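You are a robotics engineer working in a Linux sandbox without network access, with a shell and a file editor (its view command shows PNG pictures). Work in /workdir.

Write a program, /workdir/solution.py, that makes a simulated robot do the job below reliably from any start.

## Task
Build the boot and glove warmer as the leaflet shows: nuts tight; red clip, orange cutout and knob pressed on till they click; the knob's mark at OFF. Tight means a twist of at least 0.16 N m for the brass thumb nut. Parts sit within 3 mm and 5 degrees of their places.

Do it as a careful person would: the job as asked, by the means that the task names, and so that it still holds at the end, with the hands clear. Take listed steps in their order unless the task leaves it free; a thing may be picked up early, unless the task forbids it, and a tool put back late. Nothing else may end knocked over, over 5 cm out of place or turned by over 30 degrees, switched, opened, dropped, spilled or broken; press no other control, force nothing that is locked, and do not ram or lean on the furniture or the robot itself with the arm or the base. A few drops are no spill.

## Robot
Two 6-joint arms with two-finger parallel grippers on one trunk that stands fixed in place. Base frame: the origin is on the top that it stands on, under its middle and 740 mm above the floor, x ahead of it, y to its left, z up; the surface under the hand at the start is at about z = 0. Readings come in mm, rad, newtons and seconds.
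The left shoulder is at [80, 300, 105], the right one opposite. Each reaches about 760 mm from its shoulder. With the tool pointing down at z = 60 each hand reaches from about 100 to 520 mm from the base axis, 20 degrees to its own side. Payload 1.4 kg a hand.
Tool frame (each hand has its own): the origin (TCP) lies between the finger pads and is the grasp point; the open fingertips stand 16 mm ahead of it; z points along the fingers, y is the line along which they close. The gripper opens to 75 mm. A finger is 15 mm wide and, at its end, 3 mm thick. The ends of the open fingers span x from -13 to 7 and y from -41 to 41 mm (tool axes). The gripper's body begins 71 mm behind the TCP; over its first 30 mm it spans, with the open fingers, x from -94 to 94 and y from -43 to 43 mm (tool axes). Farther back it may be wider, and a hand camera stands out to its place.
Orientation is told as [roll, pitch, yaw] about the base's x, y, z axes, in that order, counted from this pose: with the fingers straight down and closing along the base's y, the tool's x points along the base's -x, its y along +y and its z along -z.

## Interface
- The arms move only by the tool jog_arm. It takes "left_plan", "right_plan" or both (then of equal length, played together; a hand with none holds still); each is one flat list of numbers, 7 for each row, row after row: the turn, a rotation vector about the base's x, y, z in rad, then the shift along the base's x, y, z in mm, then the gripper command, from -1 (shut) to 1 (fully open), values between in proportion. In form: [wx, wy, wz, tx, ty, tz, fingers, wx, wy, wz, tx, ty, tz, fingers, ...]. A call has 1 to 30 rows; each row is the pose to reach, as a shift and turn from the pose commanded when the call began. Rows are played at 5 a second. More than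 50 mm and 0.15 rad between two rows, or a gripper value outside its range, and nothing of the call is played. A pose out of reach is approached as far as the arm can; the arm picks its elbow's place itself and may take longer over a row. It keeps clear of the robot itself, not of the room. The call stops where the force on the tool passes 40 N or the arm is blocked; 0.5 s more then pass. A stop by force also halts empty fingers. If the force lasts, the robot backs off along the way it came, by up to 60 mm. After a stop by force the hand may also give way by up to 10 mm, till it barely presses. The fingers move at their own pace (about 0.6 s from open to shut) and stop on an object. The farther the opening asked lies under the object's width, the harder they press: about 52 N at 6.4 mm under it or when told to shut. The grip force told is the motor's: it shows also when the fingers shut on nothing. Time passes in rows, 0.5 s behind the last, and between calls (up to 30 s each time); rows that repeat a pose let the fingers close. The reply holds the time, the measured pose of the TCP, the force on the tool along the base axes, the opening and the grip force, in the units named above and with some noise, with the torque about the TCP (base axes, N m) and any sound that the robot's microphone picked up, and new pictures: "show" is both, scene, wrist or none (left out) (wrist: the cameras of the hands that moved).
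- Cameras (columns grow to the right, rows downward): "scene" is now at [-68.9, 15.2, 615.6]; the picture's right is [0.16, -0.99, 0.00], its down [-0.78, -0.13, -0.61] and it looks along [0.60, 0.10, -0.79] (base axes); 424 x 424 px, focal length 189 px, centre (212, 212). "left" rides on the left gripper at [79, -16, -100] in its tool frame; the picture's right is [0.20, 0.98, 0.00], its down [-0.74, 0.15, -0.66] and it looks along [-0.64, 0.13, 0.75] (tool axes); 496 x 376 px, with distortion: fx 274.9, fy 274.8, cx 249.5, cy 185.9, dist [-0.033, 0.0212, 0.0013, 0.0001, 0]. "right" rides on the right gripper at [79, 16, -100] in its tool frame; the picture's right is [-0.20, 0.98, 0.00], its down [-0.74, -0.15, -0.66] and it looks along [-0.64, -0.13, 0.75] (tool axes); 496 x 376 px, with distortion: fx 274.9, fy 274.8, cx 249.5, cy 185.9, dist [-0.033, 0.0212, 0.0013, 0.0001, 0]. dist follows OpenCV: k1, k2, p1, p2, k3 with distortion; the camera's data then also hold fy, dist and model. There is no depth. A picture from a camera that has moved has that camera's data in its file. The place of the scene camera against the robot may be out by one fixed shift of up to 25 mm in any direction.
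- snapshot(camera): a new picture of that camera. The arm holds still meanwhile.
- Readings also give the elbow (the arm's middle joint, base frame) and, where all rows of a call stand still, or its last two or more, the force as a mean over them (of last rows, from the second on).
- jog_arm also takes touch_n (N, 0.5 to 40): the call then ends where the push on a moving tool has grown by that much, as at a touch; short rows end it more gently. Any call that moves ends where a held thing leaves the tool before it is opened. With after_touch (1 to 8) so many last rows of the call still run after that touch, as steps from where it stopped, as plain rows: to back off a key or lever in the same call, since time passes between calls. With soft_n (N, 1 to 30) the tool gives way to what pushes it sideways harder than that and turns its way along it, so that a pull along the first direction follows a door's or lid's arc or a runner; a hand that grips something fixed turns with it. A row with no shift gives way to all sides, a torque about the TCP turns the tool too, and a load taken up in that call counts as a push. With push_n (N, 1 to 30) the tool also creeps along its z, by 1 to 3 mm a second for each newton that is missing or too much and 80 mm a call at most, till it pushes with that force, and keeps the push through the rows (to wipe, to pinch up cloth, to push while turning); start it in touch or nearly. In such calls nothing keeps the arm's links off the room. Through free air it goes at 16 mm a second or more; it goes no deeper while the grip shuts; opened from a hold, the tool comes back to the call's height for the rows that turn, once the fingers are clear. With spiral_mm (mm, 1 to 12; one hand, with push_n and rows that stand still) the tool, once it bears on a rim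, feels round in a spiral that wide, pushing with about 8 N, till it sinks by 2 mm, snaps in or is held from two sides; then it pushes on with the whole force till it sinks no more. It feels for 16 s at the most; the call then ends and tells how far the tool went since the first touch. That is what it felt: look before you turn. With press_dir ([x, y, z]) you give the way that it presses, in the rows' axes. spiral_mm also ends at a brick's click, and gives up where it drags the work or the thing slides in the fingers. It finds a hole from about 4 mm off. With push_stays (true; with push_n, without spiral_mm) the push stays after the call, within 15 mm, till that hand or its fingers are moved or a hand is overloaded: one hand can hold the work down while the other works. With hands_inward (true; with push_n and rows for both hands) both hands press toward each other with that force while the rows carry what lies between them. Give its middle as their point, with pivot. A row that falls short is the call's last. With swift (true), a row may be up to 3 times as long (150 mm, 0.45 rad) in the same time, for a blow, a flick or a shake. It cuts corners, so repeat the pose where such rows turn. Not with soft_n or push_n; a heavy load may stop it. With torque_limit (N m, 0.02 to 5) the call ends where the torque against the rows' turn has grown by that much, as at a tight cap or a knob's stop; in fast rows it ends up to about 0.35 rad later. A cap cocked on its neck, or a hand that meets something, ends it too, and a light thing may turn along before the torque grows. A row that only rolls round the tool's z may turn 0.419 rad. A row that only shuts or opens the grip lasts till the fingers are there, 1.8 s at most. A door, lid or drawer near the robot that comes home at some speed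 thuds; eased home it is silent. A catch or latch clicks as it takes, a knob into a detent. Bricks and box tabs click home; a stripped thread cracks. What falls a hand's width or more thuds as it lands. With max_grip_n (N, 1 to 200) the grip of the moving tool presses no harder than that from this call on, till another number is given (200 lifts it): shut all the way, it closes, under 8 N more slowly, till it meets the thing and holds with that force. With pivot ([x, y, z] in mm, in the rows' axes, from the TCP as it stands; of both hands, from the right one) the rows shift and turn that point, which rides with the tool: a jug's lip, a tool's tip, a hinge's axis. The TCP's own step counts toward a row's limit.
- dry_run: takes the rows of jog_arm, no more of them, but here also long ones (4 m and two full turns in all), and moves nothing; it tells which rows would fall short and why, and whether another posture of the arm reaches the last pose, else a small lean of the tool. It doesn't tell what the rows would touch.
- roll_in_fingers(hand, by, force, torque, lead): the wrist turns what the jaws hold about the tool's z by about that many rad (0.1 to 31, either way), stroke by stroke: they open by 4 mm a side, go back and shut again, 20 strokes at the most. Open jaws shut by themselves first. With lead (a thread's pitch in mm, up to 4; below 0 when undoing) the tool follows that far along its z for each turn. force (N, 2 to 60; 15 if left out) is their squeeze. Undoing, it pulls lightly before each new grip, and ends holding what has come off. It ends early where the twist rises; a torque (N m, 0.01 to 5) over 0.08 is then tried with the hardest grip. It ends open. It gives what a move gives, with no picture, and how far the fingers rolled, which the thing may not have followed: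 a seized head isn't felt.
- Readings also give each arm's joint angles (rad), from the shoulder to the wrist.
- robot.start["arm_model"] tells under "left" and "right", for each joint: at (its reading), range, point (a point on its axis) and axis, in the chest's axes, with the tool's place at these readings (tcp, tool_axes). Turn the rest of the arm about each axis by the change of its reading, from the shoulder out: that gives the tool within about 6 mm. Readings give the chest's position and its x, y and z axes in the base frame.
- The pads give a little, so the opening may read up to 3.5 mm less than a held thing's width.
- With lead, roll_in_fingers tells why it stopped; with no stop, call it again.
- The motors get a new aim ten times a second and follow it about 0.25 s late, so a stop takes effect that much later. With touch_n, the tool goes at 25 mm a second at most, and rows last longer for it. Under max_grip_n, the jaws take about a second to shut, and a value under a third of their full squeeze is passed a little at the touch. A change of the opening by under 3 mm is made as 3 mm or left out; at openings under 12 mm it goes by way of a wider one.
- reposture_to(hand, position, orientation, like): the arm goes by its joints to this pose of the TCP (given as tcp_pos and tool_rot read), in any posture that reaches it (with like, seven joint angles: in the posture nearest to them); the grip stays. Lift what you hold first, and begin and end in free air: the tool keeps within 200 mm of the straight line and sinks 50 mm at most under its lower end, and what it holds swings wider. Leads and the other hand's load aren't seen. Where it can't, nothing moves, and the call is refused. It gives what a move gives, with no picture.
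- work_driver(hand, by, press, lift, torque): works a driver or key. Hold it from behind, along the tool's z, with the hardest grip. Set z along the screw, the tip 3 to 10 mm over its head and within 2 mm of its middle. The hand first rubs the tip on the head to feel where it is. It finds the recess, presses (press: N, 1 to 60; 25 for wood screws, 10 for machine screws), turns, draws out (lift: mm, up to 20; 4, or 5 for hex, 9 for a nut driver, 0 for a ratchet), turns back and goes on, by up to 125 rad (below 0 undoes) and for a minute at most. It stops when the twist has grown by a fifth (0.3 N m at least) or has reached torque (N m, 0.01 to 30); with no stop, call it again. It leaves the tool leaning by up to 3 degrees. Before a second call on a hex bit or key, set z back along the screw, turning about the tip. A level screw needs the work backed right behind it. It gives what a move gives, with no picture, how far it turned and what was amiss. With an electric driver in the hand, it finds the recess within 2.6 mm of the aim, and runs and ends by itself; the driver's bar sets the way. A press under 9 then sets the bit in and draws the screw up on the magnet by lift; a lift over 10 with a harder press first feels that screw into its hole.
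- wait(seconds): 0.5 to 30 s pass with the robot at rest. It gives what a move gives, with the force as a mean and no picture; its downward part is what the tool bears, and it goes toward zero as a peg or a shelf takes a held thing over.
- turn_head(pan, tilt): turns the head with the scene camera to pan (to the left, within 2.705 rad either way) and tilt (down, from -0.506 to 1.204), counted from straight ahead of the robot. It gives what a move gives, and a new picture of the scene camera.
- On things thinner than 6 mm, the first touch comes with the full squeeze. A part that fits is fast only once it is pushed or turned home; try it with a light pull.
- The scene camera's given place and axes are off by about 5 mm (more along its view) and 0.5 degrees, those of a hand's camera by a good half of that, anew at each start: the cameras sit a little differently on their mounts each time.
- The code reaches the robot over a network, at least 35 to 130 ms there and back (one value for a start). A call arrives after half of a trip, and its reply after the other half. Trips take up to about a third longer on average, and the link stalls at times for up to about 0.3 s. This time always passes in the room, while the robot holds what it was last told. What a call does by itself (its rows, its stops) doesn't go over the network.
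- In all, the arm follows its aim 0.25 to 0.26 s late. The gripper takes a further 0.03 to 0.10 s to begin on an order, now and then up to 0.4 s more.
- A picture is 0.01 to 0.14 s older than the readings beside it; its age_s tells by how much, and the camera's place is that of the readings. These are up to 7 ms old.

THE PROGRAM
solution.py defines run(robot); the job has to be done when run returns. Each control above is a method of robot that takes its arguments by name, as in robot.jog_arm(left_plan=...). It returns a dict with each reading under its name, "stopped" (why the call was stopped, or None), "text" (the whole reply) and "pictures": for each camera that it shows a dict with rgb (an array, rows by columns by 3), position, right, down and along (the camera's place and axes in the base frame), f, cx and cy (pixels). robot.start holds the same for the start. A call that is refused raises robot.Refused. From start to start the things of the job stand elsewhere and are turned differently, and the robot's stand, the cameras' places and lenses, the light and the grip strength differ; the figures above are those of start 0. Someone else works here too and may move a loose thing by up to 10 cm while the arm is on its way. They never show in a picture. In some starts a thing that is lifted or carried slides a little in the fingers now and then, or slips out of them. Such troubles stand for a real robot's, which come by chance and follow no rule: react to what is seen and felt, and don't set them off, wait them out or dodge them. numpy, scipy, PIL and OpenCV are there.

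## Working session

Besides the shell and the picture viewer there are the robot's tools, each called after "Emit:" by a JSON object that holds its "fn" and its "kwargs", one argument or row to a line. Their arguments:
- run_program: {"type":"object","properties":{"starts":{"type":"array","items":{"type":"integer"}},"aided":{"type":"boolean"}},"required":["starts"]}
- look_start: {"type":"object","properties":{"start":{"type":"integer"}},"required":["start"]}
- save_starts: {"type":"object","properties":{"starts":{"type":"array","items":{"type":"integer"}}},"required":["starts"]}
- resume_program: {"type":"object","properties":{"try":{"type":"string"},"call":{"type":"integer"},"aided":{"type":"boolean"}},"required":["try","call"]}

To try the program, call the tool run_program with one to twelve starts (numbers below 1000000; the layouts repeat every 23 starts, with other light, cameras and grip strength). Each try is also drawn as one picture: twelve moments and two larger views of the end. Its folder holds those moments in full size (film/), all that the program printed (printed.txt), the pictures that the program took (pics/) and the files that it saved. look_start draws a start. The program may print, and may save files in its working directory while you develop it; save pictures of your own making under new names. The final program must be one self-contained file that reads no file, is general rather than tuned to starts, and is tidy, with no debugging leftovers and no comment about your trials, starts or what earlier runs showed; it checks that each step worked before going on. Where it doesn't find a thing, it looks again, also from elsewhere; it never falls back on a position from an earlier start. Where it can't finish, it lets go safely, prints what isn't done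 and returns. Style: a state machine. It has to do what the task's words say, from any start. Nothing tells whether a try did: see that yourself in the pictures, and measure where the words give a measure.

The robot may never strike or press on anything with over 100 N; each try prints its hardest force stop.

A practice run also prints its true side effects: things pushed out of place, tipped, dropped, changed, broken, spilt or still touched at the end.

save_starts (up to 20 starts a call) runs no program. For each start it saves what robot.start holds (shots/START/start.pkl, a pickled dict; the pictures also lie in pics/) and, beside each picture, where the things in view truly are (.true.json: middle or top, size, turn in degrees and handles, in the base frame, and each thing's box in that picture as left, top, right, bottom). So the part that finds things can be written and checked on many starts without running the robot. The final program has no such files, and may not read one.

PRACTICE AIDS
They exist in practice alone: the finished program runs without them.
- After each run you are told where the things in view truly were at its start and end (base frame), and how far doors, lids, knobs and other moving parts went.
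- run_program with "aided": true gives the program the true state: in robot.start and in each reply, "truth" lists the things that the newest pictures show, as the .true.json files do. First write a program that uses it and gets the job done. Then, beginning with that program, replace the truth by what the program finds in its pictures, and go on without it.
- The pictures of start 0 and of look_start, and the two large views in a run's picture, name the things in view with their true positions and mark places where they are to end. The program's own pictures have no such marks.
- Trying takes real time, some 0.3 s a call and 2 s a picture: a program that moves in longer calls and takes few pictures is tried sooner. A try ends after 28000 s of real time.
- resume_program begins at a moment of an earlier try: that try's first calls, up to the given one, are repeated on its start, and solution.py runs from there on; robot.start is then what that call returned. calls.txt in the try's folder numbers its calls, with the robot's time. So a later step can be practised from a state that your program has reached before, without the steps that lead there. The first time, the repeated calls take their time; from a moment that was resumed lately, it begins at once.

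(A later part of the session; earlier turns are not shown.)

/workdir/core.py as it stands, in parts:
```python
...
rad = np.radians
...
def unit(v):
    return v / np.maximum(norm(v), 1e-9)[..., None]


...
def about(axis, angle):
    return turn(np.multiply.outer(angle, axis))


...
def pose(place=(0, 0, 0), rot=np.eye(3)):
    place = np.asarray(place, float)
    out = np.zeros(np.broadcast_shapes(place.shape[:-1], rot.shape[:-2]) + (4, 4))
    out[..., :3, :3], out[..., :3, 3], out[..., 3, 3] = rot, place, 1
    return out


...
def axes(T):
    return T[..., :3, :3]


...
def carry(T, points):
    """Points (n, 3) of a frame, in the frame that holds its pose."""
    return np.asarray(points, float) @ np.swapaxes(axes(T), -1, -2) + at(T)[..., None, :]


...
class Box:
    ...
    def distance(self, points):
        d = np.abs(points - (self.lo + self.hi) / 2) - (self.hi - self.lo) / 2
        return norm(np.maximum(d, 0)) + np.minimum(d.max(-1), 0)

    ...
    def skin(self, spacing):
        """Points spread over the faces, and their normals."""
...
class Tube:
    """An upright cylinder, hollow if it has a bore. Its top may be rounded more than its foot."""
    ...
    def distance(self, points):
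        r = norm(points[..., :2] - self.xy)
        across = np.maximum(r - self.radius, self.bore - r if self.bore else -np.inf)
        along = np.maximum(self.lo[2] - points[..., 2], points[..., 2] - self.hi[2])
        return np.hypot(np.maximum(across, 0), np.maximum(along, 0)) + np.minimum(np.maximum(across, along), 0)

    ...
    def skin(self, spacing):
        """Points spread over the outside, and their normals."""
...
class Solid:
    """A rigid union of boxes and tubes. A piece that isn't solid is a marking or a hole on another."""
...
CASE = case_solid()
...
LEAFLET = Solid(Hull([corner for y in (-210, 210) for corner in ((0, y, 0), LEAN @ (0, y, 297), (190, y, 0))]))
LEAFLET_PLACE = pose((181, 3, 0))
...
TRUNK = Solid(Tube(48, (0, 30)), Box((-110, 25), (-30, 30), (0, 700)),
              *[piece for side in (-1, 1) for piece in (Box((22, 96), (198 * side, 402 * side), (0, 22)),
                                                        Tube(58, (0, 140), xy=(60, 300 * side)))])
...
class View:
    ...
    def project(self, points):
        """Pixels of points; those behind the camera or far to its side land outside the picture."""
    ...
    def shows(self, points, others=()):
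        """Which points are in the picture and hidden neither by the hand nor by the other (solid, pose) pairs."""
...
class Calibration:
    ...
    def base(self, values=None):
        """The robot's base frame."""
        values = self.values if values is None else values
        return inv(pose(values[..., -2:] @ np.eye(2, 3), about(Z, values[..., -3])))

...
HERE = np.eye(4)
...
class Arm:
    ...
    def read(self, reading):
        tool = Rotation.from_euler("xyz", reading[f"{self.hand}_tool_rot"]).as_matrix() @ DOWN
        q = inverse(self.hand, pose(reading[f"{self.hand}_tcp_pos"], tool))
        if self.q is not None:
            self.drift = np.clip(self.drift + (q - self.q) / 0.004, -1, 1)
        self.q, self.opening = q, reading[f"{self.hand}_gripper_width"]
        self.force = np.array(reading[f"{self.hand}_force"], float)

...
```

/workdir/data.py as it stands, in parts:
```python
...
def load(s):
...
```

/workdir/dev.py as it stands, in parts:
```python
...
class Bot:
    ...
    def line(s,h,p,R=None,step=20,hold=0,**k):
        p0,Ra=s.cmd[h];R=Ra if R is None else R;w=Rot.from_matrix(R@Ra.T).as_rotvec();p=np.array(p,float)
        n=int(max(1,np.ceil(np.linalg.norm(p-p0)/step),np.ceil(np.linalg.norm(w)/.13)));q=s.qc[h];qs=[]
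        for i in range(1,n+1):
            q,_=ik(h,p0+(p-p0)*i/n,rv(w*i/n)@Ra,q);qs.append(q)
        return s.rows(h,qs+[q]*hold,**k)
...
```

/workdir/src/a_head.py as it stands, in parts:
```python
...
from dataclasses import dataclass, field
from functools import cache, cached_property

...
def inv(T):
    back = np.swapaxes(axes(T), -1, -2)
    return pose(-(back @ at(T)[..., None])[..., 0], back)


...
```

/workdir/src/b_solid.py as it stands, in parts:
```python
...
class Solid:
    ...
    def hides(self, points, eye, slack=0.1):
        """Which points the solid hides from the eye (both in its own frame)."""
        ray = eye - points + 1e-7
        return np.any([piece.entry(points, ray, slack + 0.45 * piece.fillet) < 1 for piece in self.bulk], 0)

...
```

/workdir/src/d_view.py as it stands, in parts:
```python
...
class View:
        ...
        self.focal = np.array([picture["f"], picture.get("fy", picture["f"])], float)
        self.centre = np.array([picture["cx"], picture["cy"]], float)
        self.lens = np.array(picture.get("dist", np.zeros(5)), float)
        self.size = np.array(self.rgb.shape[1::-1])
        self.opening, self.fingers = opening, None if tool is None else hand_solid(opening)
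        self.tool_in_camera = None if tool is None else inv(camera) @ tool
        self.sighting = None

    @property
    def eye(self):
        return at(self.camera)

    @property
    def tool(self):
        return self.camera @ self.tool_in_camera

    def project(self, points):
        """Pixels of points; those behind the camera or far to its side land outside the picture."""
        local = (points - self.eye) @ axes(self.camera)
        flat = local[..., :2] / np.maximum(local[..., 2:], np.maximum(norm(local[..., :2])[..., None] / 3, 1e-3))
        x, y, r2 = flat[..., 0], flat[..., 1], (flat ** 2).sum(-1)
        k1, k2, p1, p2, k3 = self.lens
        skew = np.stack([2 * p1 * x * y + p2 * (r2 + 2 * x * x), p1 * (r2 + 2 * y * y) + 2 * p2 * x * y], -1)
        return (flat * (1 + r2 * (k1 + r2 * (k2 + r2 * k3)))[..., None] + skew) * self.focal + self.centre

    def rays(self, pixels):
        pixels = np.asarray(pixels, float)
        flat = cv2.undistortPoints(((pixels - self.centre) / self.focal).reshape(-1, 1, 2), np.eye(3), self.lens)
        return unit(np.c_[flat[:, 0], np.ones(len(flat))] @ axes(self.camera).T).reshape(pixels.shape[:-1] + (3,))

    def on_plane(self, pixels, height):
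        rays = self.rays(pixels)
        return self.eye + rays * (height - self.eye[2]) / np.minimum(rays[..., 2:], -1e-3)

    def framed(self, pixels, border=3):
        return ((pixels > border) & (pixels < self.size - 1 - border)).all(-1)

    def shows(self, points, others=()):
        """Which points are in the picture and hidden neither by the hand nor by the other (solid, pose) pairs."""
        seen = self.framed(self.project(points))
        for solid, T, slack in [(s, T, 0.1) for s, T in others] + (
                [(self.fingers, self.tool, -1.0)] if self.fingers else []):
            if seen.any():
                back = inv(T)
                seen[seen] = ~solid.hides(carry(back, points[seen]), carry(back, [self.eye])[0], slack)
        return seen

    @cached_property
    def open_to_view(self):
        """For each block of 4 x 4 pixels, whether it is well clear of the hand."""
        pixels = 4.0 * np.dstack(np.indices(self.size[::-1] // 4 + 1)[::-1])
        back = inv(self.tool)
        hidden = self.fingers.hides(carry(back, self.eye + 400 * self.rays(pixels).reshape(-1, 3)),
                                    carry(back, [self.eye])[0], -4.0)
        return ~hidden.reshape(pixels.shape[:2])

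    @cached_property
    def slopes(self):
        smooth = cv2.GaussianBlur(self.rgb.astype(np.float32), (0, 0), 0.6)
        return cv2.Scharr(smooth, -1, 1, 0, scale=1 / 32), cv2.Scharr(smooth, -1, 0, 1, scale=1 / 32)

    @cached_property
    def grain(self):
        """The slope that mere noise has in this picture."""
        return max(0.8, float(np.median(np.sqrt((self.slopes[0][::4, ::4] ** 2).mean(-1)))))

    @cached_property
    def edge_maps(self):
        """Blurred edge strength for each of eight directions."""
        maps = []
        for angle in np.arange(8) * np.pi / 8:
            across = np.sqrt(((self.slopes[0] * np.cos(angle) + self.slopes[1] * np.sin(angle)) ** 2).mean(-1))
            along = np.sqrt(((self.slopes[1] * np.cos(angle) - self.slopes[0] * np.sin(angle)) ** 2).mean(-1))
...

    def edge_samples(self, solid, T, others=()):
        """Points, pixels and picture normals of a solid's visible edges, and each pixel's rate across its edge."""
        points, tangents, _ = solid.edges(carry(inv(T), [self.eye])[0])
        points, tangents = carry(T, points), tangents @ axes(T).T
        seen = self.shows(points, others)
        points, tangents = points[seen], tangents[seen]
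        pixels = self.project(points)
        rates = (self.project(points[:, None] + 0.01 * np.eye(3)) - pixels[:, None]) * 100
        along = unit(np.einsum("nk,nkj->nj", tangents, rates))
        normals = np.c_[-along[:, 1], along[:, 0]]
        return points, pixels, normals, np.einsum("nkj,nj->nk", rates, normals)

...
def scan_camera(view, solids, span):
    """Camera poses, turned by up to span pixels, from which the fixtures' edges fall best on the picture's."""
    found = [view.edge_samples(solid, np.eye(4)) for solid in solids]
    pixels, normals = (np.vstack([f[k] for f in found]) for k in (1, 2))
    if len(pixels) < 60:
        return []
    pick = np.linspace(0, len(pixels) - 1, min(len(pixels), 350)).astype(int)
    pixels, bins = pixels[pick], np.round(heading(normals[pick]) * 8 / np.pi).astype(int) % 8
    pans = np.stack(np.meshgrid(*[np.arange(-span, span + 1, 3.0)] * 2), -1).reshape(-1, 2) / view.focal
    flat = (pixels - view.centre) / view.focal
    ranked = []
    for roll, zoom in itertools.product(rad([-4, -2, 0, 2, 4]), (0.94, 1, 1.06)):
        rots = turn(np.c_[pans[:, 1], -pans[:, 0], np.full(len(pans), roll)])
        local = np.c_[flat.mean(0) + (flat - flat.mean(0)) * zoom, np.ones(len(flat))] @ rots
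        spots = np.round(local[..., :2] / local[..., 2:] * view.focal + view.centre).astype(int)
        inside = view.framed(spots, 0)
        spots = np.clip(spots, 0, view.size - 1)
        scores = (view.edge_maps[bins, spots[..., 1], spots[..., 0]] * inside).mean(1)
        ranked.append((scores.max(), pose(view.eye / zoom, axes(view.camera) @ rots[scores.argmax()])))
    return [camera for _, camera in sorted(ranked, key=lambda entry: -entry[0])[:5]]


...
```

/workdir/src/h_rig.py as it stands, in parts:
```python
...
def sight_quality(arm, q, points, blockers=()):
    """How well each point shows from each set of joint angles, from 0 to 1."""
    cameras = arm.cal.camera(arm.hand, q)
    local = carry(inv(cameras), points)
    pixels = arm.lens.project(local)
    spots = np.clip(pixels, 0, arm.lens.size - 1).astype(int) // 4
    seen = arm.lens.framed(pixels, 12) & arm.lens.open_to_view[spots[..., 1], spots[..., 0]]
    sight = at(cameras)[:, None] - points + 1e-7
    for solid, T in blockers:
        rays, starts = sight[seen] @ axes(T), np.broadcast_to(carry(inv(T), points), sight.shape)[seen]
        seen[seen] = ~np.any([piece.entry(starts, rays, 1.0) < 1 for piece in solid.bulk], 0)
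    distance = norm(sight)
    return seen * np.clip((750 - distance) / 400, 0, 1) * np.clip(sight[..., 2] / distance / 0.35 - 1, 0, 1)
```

View /workdir/v/m.png

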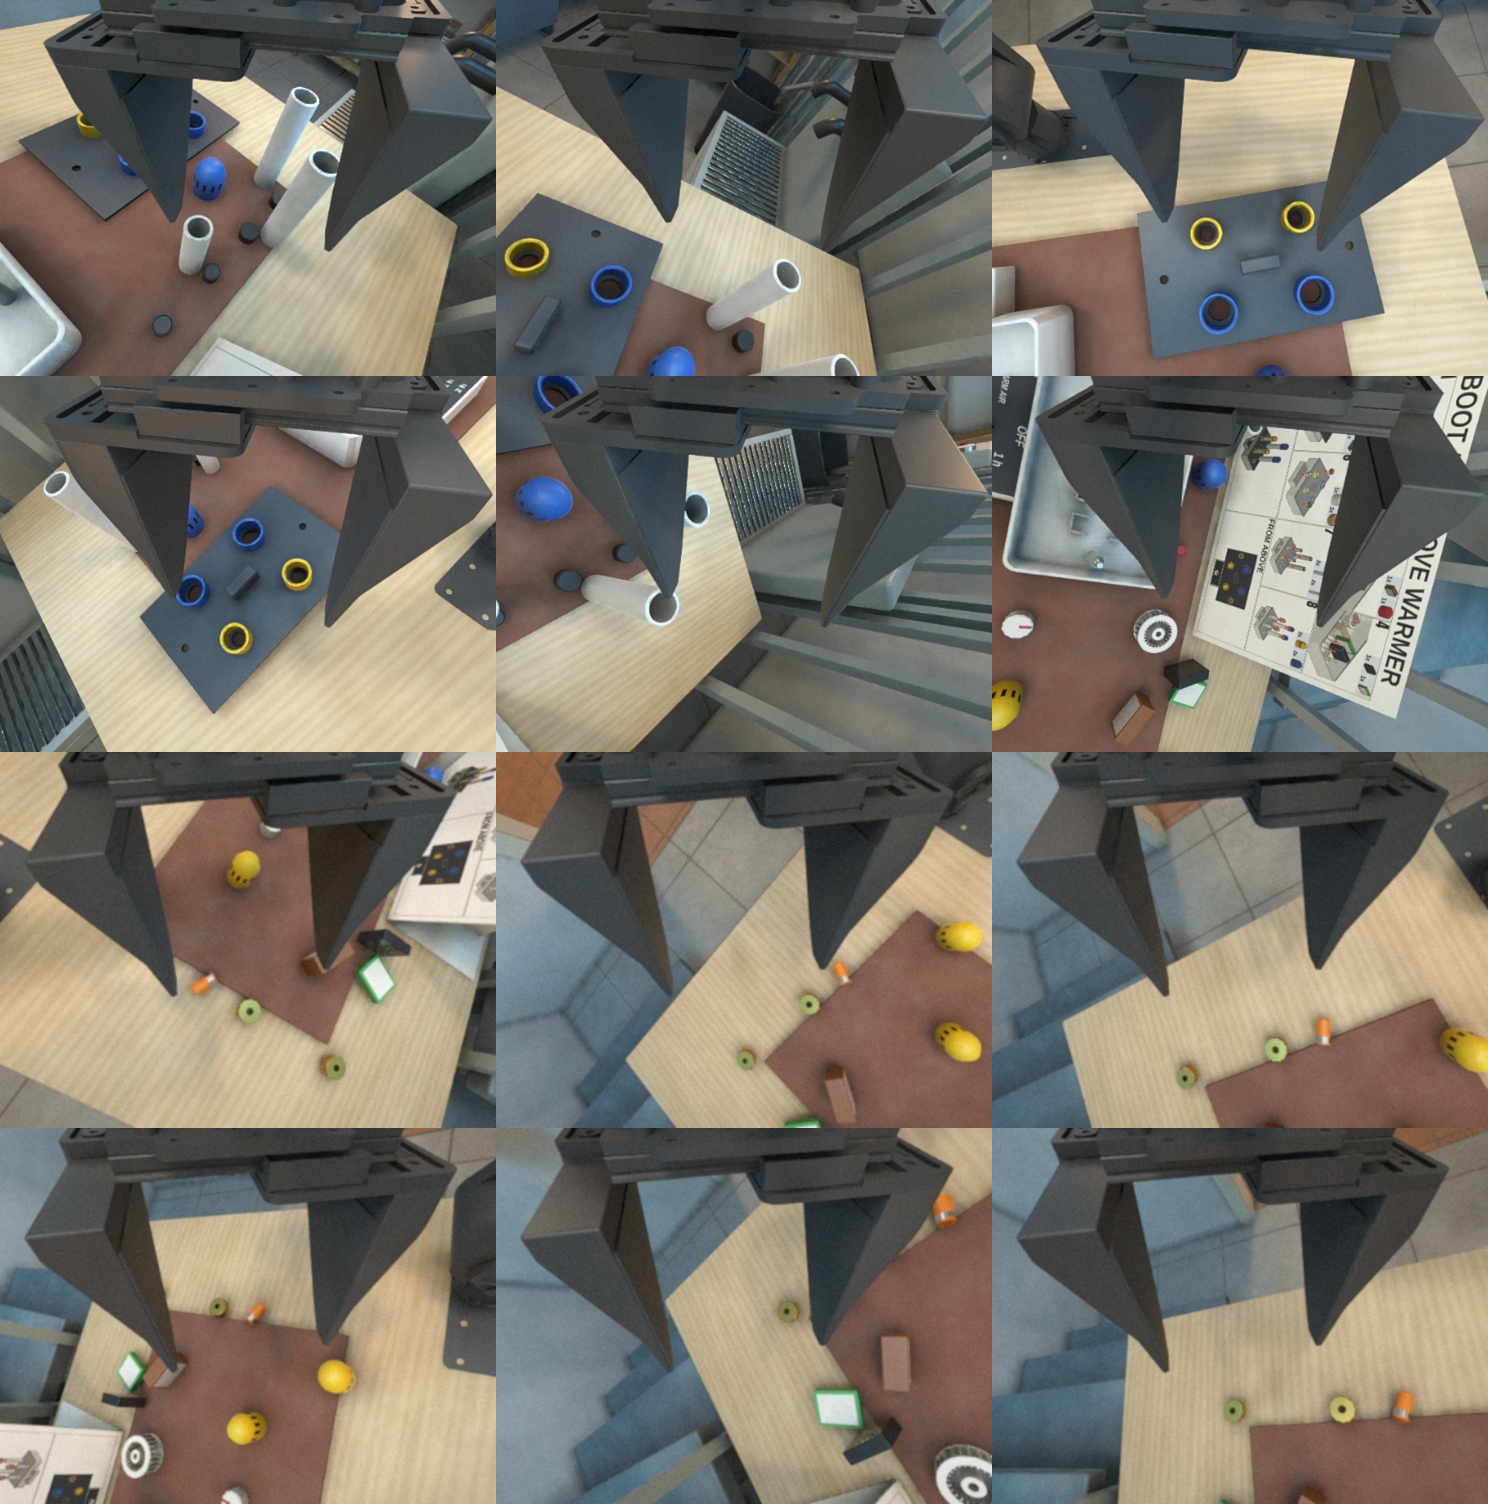

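```bash
cd /workdir && cat > c1.py <<'E'
from data import *
def tpose(k,c,e):
    if e['tilt']>1: return None
    R=about(Z,rad(e['yaw']+90));return pose(c-R@k.middle,R)
def samples(view,pts,others):
    px=view.project(pts);ok=view.shows(pts,others)
    px=np.round(px[ok]).astype(int);return view.rgb[px[:,1],px[:,0]].astype(float)
G=np.array(list(itertools.product(range(-380,360,15),range(-590,591,15),[0.])))
onb=(np.abs(G[:,0])<145)&(np.abs(G[:,1])<415);offb=(np.abs(G[:,0])>170)|(np.abs(G[:,1])>440)
if __name__=='__main__':
  for s in (12,3,9):
    V,cal,t,o=load(s)
    oth=[(CASE,HERE),(LEAFLET,LEAFLET_PLACE),(TRUNK,cal.base())]+[(k.solid,tpose(k,c,e)) for k,c,e in t if e['tilt']<=1]
    for v in V[::2]:
        b=samples(v,G[onb]+[0,0,6],oth);w=samples(v,G[offb],oth)
        f=lambda a:np.median(a,0) if len(a)>20 else np.zeros(3)
        print(s,v.hand,len(b),f(b),len(w),f(w),v.rgb.mean((0,1)).round())
E
python3 c1.py
```

```text
12 left 126 [110.  86.  76.] 43 [187. 181. 159.] [130. 128. 123.]
12 left 161 [111.  84.  74.] 182 [185.5 174.  146. ] [123. 119. 111.]
12 left 194 [111.5  86.   77. ] 365 [190. 183. 156.] [113. 109. 101.]
12 left 107 [127.  95.  84.] 264 [213. 199. 167.] [126. 123. 115.]
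12 left 53 [96. 77. 75.] 314 [193. 181. 152.] [105. 105.  99.]
12 left 258 [137. 101.  86.] 650 [210. 195. 161.] [133. 130. 121.]
12 left 44 [108.5  82.5  72.5] 292 [202.5 190.  158. ] [130. 132. 127.]
12 left 257 [126.  94.  80.] 232 [206.  187.  150.5] [124. 112.  99.]
12 right 188 [107.  79.  69.] 432 [190. 175. 147.] [95. 92. 86.]
12 right 177 [116.  85.  71.] 147 [176. 159. 135.] [131. 123. 114.]
12 right 181 [122.  90.  77.] 467 [200. 182. 149.] [141. 128. 109.]
12 right 111 [129.  92.  78.] 400 [200.5 181.  147. ] [125. 117. 105.]
12 right 104 [121.   86.   73.5] 368 [187. 171. 139.] [113. 110. 103.]
3 left 172 [127.  91.  80.] 190 [225. 198. 162.] [142. 134. 127.]
3 left 271 [127.  90.  76.] 134 [201.5 178.5 148. ] [128. 120. 113.]
3 left 53 [114.  84.  77.] 399 [197. 183. 156.] [107. 104.  98.]
3 left 107 [100.  74.  68.] 347 [173. 160. 136.] [101.  99.  96.]
3 left 267 [128.  90.  76.] 421 [205. 182. 149.] [142. 129. 115.]
3 left 10 [0. 0. 0.] 429 [202. 184. 155.] [128. 122. 111.]
3 left 153 [87. 67. 62.] 198 [179. 166. 141.] [101.  96.  91.]
3 left 45 [105.  75.  66.] 330 [185. 168. 141.] [111. 107. 100.]
3 right 219 [110.  80.  69.] 196 [181.  167.  142.5] [129. 119. 112.]
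3 right 135 [112.  82.  74.] 559 [201. 186. 160.] [116. 113. 108.]
3 right 136 [111.5  79.   69. ] 442 [187. 168. 140.] [118. 110.  99.]
3 right 12 [0. 0. 0.] 257 [186. 168. 141.] [116. 118. 117.]
3 right 15 [0. 0. 0.] 298 [207. 183. 151.] [132. 121. 110.]
3 right 149 [104.  75.  65.] 522 [185. 165. 136.] [113. 103.  93.]
9 left 129 [87. 61. 54.] 193 [162. 143. 120.] [99. 93. 92.]
9 left 303 [94. 66. 58.] 360 [165. 145. 123.] [99. 92. 91.]
9 left 83 [85. 64. 63.] 437 [173. 161. 142.] [99. 93. 90.]
9 left 115 [72. 55. 50.] 413 [135. 124. 108.] [70. 66. 64.]
9 left 138 [78. 58. 54.] 272 [154.  137.5 116. ] [97. 90. 88.]
9 left 51 [95. 68. 63.] 456 [164.  150.5 131. ] [92. 87. 82.]
9 left 352 [96.  66.5 59. ] 579 [166. 146. 122.] [99. 92. 90.]
9 right 206 [95.5 67.  62. ] 136 [159. 136. 115.] [107.  99.  98.]
9 right 255 [94. 67. 61.] 317 [167. 149. 128.] [102.  91.  88.]
9 right 104 [101.  71.  64.] 432 [182. 159. 133.] [114. 101.  93.]
9 right 145 [104.  73.  66.] 293 [170. 153. 131.] [102.  95.  93.]
9 right 200 [99.  70.  63.5] 395 [172. 152. 128.] [102.  93.  89.]
9 right 268 [102.  72.  64.] 250 [184. 161. 135.] [123. 112. 108.]
```

```bash
cd /workdir && cat > c2.py <<'E'
from c1 import *
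WOOD=np.log(np.array([195,178,150.])+8);BRD=np.log(np.array([113,83,73.])+8)
M=np.array([[1/3,1/3,1/3],[1,-1,0],[0,1,-1]])
rows=[]
from collections import defaultdict
D=defaultdict(list)
for s in range(23):
    V,cal,t,o=load(s)
    P=[(k,tpose(k,c,e)) for k,c,e in t if e['tilt']<=1]
    fix=[(CASE,HERE),(LEAFLET,LEAFLET_PLACE),(TRUNK,cal.base()),(PEGS,HERE)]
    oth=fix+[(k.solid,T) for k,T in P]+[(Solid(Tube(k.size.max()/2+3,(0,k.size[0]+12))),pose(c*[1,1,0])) for k,c,e in t if e['tilt']>1]
    for v in V:
        b=np.log(samples(v,G[onb]+[0,0,6],oth)+8);w=np.log(samples(v,G[offb],oth)+8)
        if len(b)+len(w)<30: continue
        g=np.median(np.r_[b-BRD,w-WOOD],0)+WOOD
        D['board'].append((b-g)[::5]@M.T);D['wood'].append((w-g)[::5]@M.T)
        for k,T in P:
            for pi,piece in enumerate(k.solid.pieces):
                for pts,n in piece.skin(4):
                    n=np.broadcast_to(n,pts.shape)
                    ok=np.ones(len(pts),bool)
                    for later in k.solid.pieces[pi+1:]: ok&=later.distance(pts)>1.5
                    p=carry(T,pts+0.05*n);nn=n@axes(T).T
                    ok&=(unit(v.eye-p)*nn).sum(1)>0.5
                    if piece.solid and isinstance(piece,Box): ok&=((pts-piece.lo>1.5)&(piece.hi-pts>1.5)).sum(1)>=2
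                    if ok.any():
                        c=samples(v,p[ok],oth)
                        if len(c): D[k.name,piece.colour,'top' if nn[0,2]>.5 else 'side'].append((np.log(c+8)-g)@M.T)
D={k:np.vstack(v) for k,v in D.items()}
pickle.dump(D,open('cols.pkl','wb'))
for k,v in D.items():
    q=np.percentile(v,[16,50,84],axis=0)
    print(str(k).ljust(45),len(v),q[1],(q[2]-q[0])/2)
E
time python3 c2.py
```

```text
board                                         20258 [-0.61  0.2  -0.05] [0.11 0.03 0.03]
wood                                          38812 [-0.01  0.    0.  ] [0.08 0.02 0.02]
('fan wheel', 'white', 'top')                 5665 [ 0.21 -0.1  -0.16] [0.42 0.02 0.02]
('fan wheel', 'white', 'side')                1565 [-0.43 -0.08 -0.14] [0.26 0.02 0.02]
('fan wheel', None, 'side')                   9718 [-0.6  -0.07 -0.14] [0.27 0.03 0.03]
('blue nozzle', 'blue', 'top')                16605 [-0.43 -0.57 -0.72] [0.13 0.11 0.05]
('blue nozzle', 'blue', 'side')               17788 [-0.84 -0.5  -0.71] [0.28 0.12 0.06]
('short pipe', 'white', 'side')               32058 [-0.16 -0.07 -0.14] [0.19 0.03 0.03]
('short pipe', 'white', 'top')                4502 [ 0.2  -0.11 -0.16] [0.1  0.03 0.02]
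('red clip', 'red', 'side')                   973 [-1.28  0.9  -0.11] [0.31 0.3  0.07]
('red clip', 'red', 'top')                    2391 [-0.55  0.71 -0.21] [0.09 0.13 0.06]
('heater', 'copper', 'side')                  3674 [-1.1   0.34  0.23] [0.15 0.05 0.09]
('heater', 'copper', 'top')                   11503 [-0.47  0.2   0.05] [0.06 0.04 0.04]
('heater', 'mixed', 'side')                   7045 [-0.49 -0.03 -0.16] [0.16 0.05 0.04]
('dust filter', 'green', 'side')              2609 [-0.84 -0.44  0.28] [0.23 0.26 0.16]
('dust filter', 'green', 'top')               3842 [-0.33 -0.63  0.27] [0.07 0.13 0.05]
('dust filter', 'white', 'side')              7180 [-0.27 -0.07 -0.12] [0.18 0.05 0.06]
('charcoal filter', 'black', 'side')          11101 [-1.45  0.02 -0.13] [0.25 0.08 0.08]
('yellow nozzle', 'yellow', 'side')           8926 [-0.74  0.13  1.1 ] [0.28 0.05 0.23]
('yellow nozzle', 'yellow', 'top')            13205 [-0.29  0.07  0.94] [0.15 0.03 0.21]
('yellow nozzle', 'mixed', 'side')            2834 [-0.87  0.15  1.07] [0.26 0.04 0.23]
('thumb nut', 'brass', 'side')                4078 [-1.12  0.26  0.49] [0.35 0.13 0.27]
('deck', 'black', 'top')                      258807 [-0.71 -0.15 -0.24] [0.17 0.07 0.05]
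('long pipe', 'white', 'side')                46598 [-0.08 -0.07 -0.14] [0.13 0.03 0.02]
('blue nozzle', 'mixed', 'side')              4613 [-1.04 -0.45 -0.7 ] [0.18 0.08 0.06]
('deck', 'blue', 'top')                       6519 [-0.56 -0.48 -0.67] [0.2  0.1  0.07]
('deck', 'yellow', 'top')                     5082 [-0.28  0.05  0.68] [0.23 0.04 0.19]
('deck', None, 'top')                         1881 [-1.17 -0.04 -0.18] [0.36 0.11 0.07]
('long pipe', 'white', 'top')                 2313 [ 0.23 -0.12 -0.17] [0.14 0.03 0.03]
('deck', None, 'side')                        279 [-0.69 -0.11 -0.22] [0.15 0.08 0.06]
('deck', 'black', 'side')                     4746 [-1.39 -0.08 -0.19] [0.28 0.15 0.09]
('deck', 'blue', 'side')                      5645 [-1.22 -0.62 -0.73] [0.15 0.22 0.16]
('deck', 'yellow', 'side')                    3933 [-0.98  0.08  1.  ] [0.14 0.07 0.48]
('charcoal filter', 'black', 'top')           5649 [-0.88 -0.18 -0.26] [0.12 0.09 0.07]
('thumb nut', 'brass', 'top')                 12851 [-0.36 -0.06  0.27] [0.25 0.1  0.07]
('knob', 'white', 'top')                      5503 [ 0.27 -0.1  -0.16] [0.09 0.03 0.02]
('knob', 'red', 'top')                        463 [-0.29  0.23 -0.19] [0.24 0.18 0.03]
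('knob', 'white', 'side')                     1553 [-0.4  -0.04 -0.14] [0.2  0.05 0.03]
('knob', 'red', 'side')                       161 [-0.02  0.06 -0.17] [0.17 0.1  0.02]
('orange cutout', 'orange', 'side')           158 [-0.95  0.57  0.84] [0.1  0.04 0.15]
('orange cutout', 'orange', 'top')            222 [-0.22  0.37  0.37] [0.07 0.04 0.12]
('orange cutout', 'mixed', 'side')            59 [-1.15  0.39  0.18] [0.09 0.07 0.14]
real	2m37.058s
user	2m37.134s
sys	0m0.090s
```

```bash
cd /workdir && cat > c3.py <<'E'
import pickle,numpy as np,cv2
D=pickle.load(open('cols.pkl','rb'))
col=dict(board=(60,70,140),wood=(150,200,220),white=(255,255,255),black=(120,120,120),blue=(255,100,0),yellow=(0,255,255),orange=(0,140,255),red=(0,0,255),green=(0,200,0),copper=(255,0,255),brass=(180,255,120),silver=(255,255,0))
C={}
for k,v in D.items():
    c=k if isinstance(k,str) else k[1]
    if k[:2]==('heater','mixed'): c='silver'
    if c in col: C.setdefault(c,[]).append(v[np.random.choice(len(v),1500)])
ims=[]
for a,b,ra,rb in((1,0,(-1.1,1.4),(-2.2,.5)),(2,0,(-1.1,1.6),(-2.2,.5)),(1,2,(-1.1,1.4),(-1.1,1.6))):
    im=np.zeros((660,660,3),np.uint8)
    for g in np.arange(-2,2,.5):
        x=int((g-ra[0])/(ra[1]-ra[0])*660);y=int(660-(g-rb[0])/(rb[1]-rb[0])*660)
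        cv2.line(im,(x,0),(x,660),(50,50,50));cv2.line(im,(0,y),(660,y),(50,50,50));cv2.putText(im,str(g),(x,655),0,.4,(200,200,200));cv2.putText(im,str(g),(0,y),0,.4,(200,200,200))
    for c,v in C.items():
        v=np.vstack(v);v=v[np.random.choice(len(v),2500)]+np.random.normal(0,.004,(2500,3))
        x=((v[:,a]-ra[0])/(ra[1]-ra[0])*660).astype(int).clip(0,659);y=(660-(v[:,b]-rb[0])/(rb[1]-rb[0])*660).astype(int).clip(0,659)
        im[y,x]=col[c]
    ims.append(im)
cv2.imwrite('v/m.png',np.hstack(ims))
E
python3 c3.py
```

```text
(no output)
```

View /workdir/v/m.png

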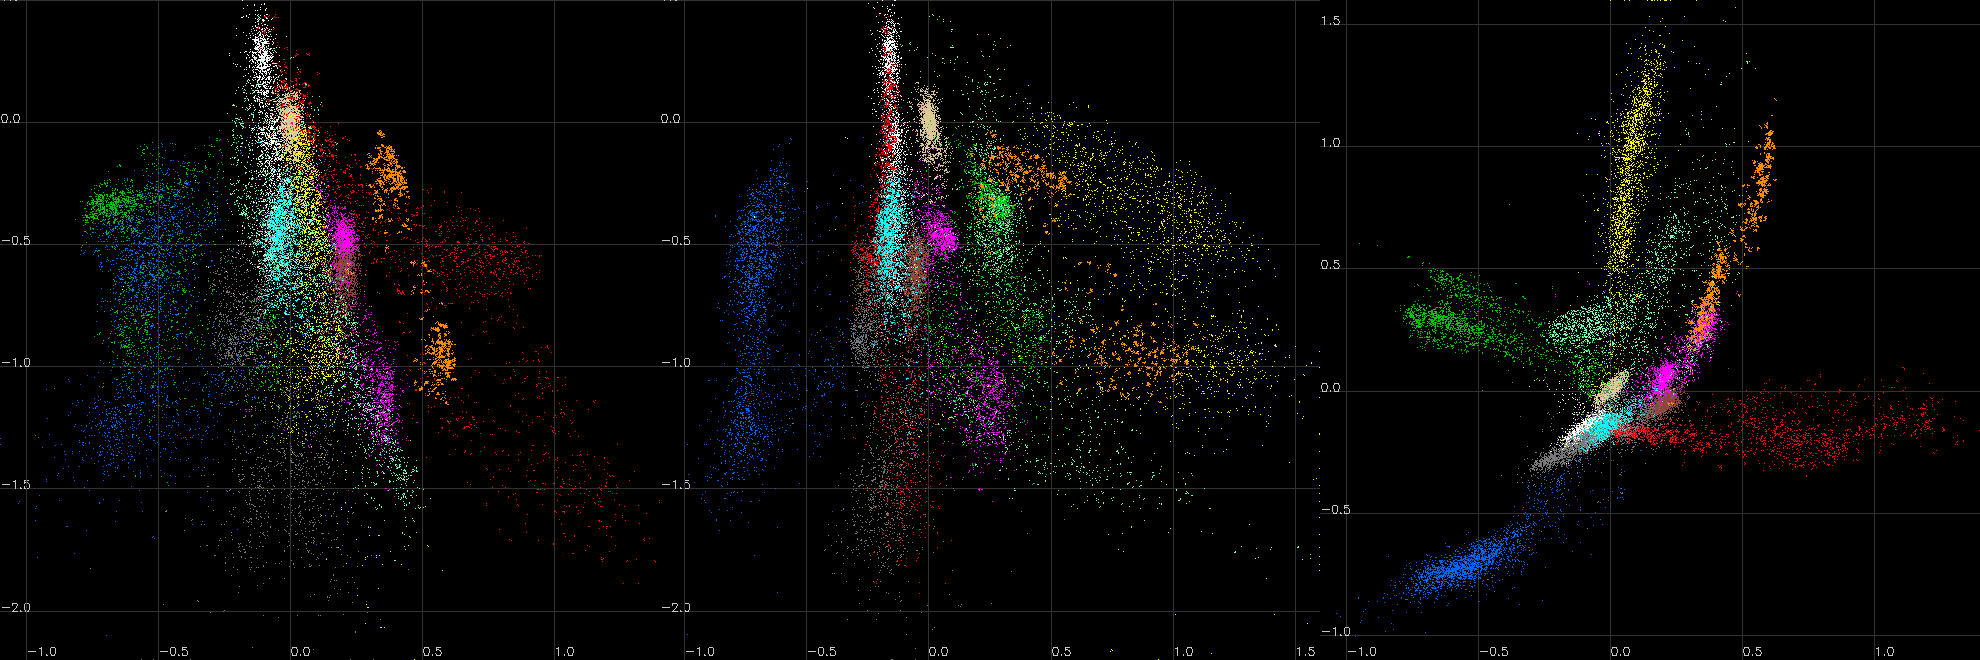

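```bash
cd /workdir && python3 - <<'E'
s=open('src/d_view.py').read()
old=s[s.index("    @cached_property\n    def open_to_view"):s.index("    def edge_samples")]
new='''    @property
    def grid(self):
        """The middles of the picture's blocks of 2 x 2 pixels."""
        return 2.0 * np.dstack(np.indices(self.size[::-1] // 2)[::-1]) + 0.5

    @cached_property
    def open_to_view(self):
        """For each block, whether it is well clear of the hand."""
        back, rays = inv(self.tool), self.rays(self.grid[::2, ::2])
        hidden = self.fingers.hides(carry(back, self.eye + 400 * rays.reshape(-1, 3)), carry(back, [self.eye])[0], -3.0)
        return ~hidden.reshape(rays.shape[:2]).repeat(2, 0).repeat(2, 1)

    @property
    @lru_cache(6)
    def slopes(self):
        smooth = cv2.GaussianBlur(self.rgb.astype(np.float32), (0, 0), 0.6)
        return cv2.Scharr(smooth, -1, 1, 0, scale=1 / 32), cv2.Scharr(smooth, -1, 0, 1, scale=1 / 32)

    @cached_property
    def grain(self):
        """The slope that mere noise has in this picture."""
        return max(0.8, float(np.median(np.sqrt((self.slopes[0][::4, ::4] ** 2).mean(-1)))))

    def edge_maps(self):
        """Blurred edge strength for each of eight directions."""
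        maps = []
        for angle in np.arange(8) * np.pi / 8:
            across = np.sqrt(((self.slopes[0] * np.cos(angle) + self.slopes[1] * np.sin(angle)) ** 2).mean(-1))
            along = np.sqrt(((self.slopes[1] * np.cos(angle) - self.slopes[0] * np.sin(angle)) ** 2).mean(-1))
            strength = np.clip((across - along - self.grain) / (4 * self.grain), 0, 1).astype(np.float32)
            maps.append(cv2.GaussianBlur(strength, (0, 0), 2.0) - cv2.GaussianBlur(strength, (0, 0), 9.0))
        return np.array(maps)

'''
s=s.replace(old,new)
s=s.replace("    ranked = []\n","    ranked, maps = [], view.edge_maps()\n").replace("view.edge_maps[bins","maps[bins")
open('src/d_view.py','w').write(s)
s=open('src/a_head.py').read()
s=s.replace("cache, cached_property","cache, cached_property, lru_cache")
open('src/a_head.py','w').write(s)
s=open('src/h_rig.py').read()
s=s.replace("astype(int) // 4","astype(int) // 2")
open('src/h_rig.py','w').write(s)

s=open('src/b_solid.py').read()
s=s.replace('''    @cached_property
    def rims(self):
        rows = []''','''    @cached_property
    def dots(self):
        """Points spread over the outside, with their normals, their colours and the area that each stands for."""
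        size = self.hi - self.lo
        spacing = min(np.sqrt(size @ np.roll(size, 1) / 90), 15)
        found = [np.c_[points, np.broadcast_to(normals, points.shape)]
                 for piece in self.bulk for points, normals in piece.skin(spacing)]
        points, normals = np.hsplit(np.vstack(found), 2)
        open_air = self.distance(points + 0.3 * normals) > 0
        points, normals = points[open_air], normals[open_air]
        colours = np.full(len(points), COLOURS.index("any"))
        for piece in self.pieces:
            colours[piece.distance(points) < 0.01] = COLOURS.index(piece.colour or "any")
        return points, normals, colours, spacing ** 2

    @cached_property
    def rims(self):
        rows = []''')
open('src/b_solid.py','w').write(s)
E
cat > src/b_colour.py <<'E'


# ---------------------------------------------------------------- colours

# Each colour, lit and shaded: mean and spread of its brightness, redness and warmth (logs, against the table's wood).
PAINTS = {
    "wood": [(0, 0, 0, 0.1, 0.03, 0.035), (-0.3, 0.03, 0.02, 0.15, 0.04, 0.05)],
    "board": [(-0.61, 0.2, -0.05, 0.13, 0.035, 0.035), (-0.95, 0.2, -0.04, 0.2, 0.05, 0.06)],
    "white": [(0.2, -0.1, -0.16, 0.15, 0.03, 0.03), (-0.25, -0.06, -0.14, 0.25, 0.04, 0.04)],
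    "black": [(-0.75, -0.16, -0.25, 0.18, 0.07, 0.06), (-1.4, -0.02, -0.15, 0.28, 0.12, 0.09)],
    "blue": [(-0.45, -0.55, -0.7, 0.2, 0.14, 0.09), (-1.1, -0.55, -0.72, 0.3, 0.17, 0.13)],
    "yellow": [(-0.3, 0.07, 0.9, 0.18, 0.04, 0.25), (-0.85, 0.13, 1.1, 0.25, 0.06, 0.3)],
    "orange": [(-0.22, 0.38, 0.4, 0.15, 0.06, 0.15), (-0.75, 0.55, 0.75, 0.25, 0.08, 0.2)],
    "red": [(-0.5, 0.65, -0.2, 0.2, 0.18, 0.07), (-1.3, 0.95, -0.12, 0.3, 0.25, 0.1)],
    "green": [(-0.35, -0.6, 0.27, 0.15, 0.15, 0.08), (-0.85, -0.48, 0.33, 0.25, 0.2, 0.14)],
    "copper": [(-0.47, 0.2, 0.06, 0.08, 0.04, 0.04), (-1.1, 0.34, 0.23, 0.2, 0.06, 0.09)],
    "brass": [(-0.36, -0.05, 0.28, 0.28, 0.1, 0.08), (-1.1, 0.26, 0.55, 0.35, 0.12, 0.22)]}
COLOURS = [*PAINTS, "any"]
TONES = np.array([[1 / 3, 1, 0], [1 / 3, -1, 1], [1 / 3, 0, -1]], np.float32)
WOOD_TONE = np.array([5.2, 0.09, 0.16])


def agreement():
    """How much a pixel of one colour (columns) speaks for a surface of another (rows)."""
    table = np.eye(len(COLOURS)) * 1.3 - 0.3
    table[-1] = 0.5
    table[:, :2] = -1
    for surface, pixel, worth in (("white", "black", 0), ("black", "white", 0), ("copper", "board", -0.3),
                                  ("brass", "copper", 0.3), ("brass", "yellow", 0.3), ("yellow", "brass", 0.3),
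                                  ("orange", "copper", 0), ("green", "brass", 0.3), ("green", "white", 0.3)):
        table[COLOURS.index(surface), COLOURS.index(pixel)] = worth
    return table


AGREEMENT = agreement()
E
mv src/b_colour.py src/a_hue.py
sed -i 's/"guide"/"white"/g; s/"mixed"/"any"/g' src/c_models.py
grep -n '"any"\|"white"' src/c_models.py | head -30; python3 -c "
import numpy as np
l=np.log(np.array([195,178,150.])+8);print(l.mean(),l[0]-l[1],l[1]-l[2])"
```

```text
14:    pieces = [Box((-130, -80), (-65, 65), (BOARD_TOP, CONSOLE_TOP), "white", fillet=1.0),
20:        pieces += [Box((76 * s, 80 * s), (-120, 120), (BOARD_TOP, RIM), "white", fillet=1.0),
21:                   Box((-70, 70), (126 * s, 130 * s), (BOARD_TOP, RIM), "white", fillet=1.0)]
22:        pieces += [Tube(10, (BOARD_TOP, RIM), "white", xy=(70 * s, 120 * t), drawn=False) for t in (-1, 1)]
24:            pieces.append(Box((28.6 * s, 31.6 * s), (y - half - 3, y + half + 3), (FLOOR, GUIDE_TOP), "white"))
25:            pieces += [Box((12.4 * s, 28.6 * s), (y + half * t, y + (half + 3) * t), (FLOOR, GUIDE_TOP), "white")
39:SHEET = Solid(Box((0, 3), (-210, 210), (0, 297), "white"), spacing=10.0)
152:    solid = Solid(Tube(radius, (0, length), "white", bore=radius - 3, fillet=1.0), spacing=3.0)
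159:                  Tube(radius + 0.02, (15, 26), "any", drawn=False, solid=False))
165:                                     Tube(8.02, (3, 11), "any", solid=False), spacing=1.5),
167:FAN = Kind("fan wheel", Solid(Tube(28, (26.5, 28), "white", bore=20), Tube(28, (0, 1.5), "white"),
168:                              Tube(8.7, (1.5, 28), "white", bore=3.7), Tube(27, (1.5, 26.5), bore=21, drawn=False)),
170:HEATER = block("heater", "copper", 24, 40, "any")
173:DUST_FILTER = block("dust filter", "green", 12, 46, "white")
184:KNOB = Kind("knob", Solid(Tube(13.8, (0, 19), "white", fillet=0.5),
5.200515895260652 0.08745930532858548 0.16315164068623478
```

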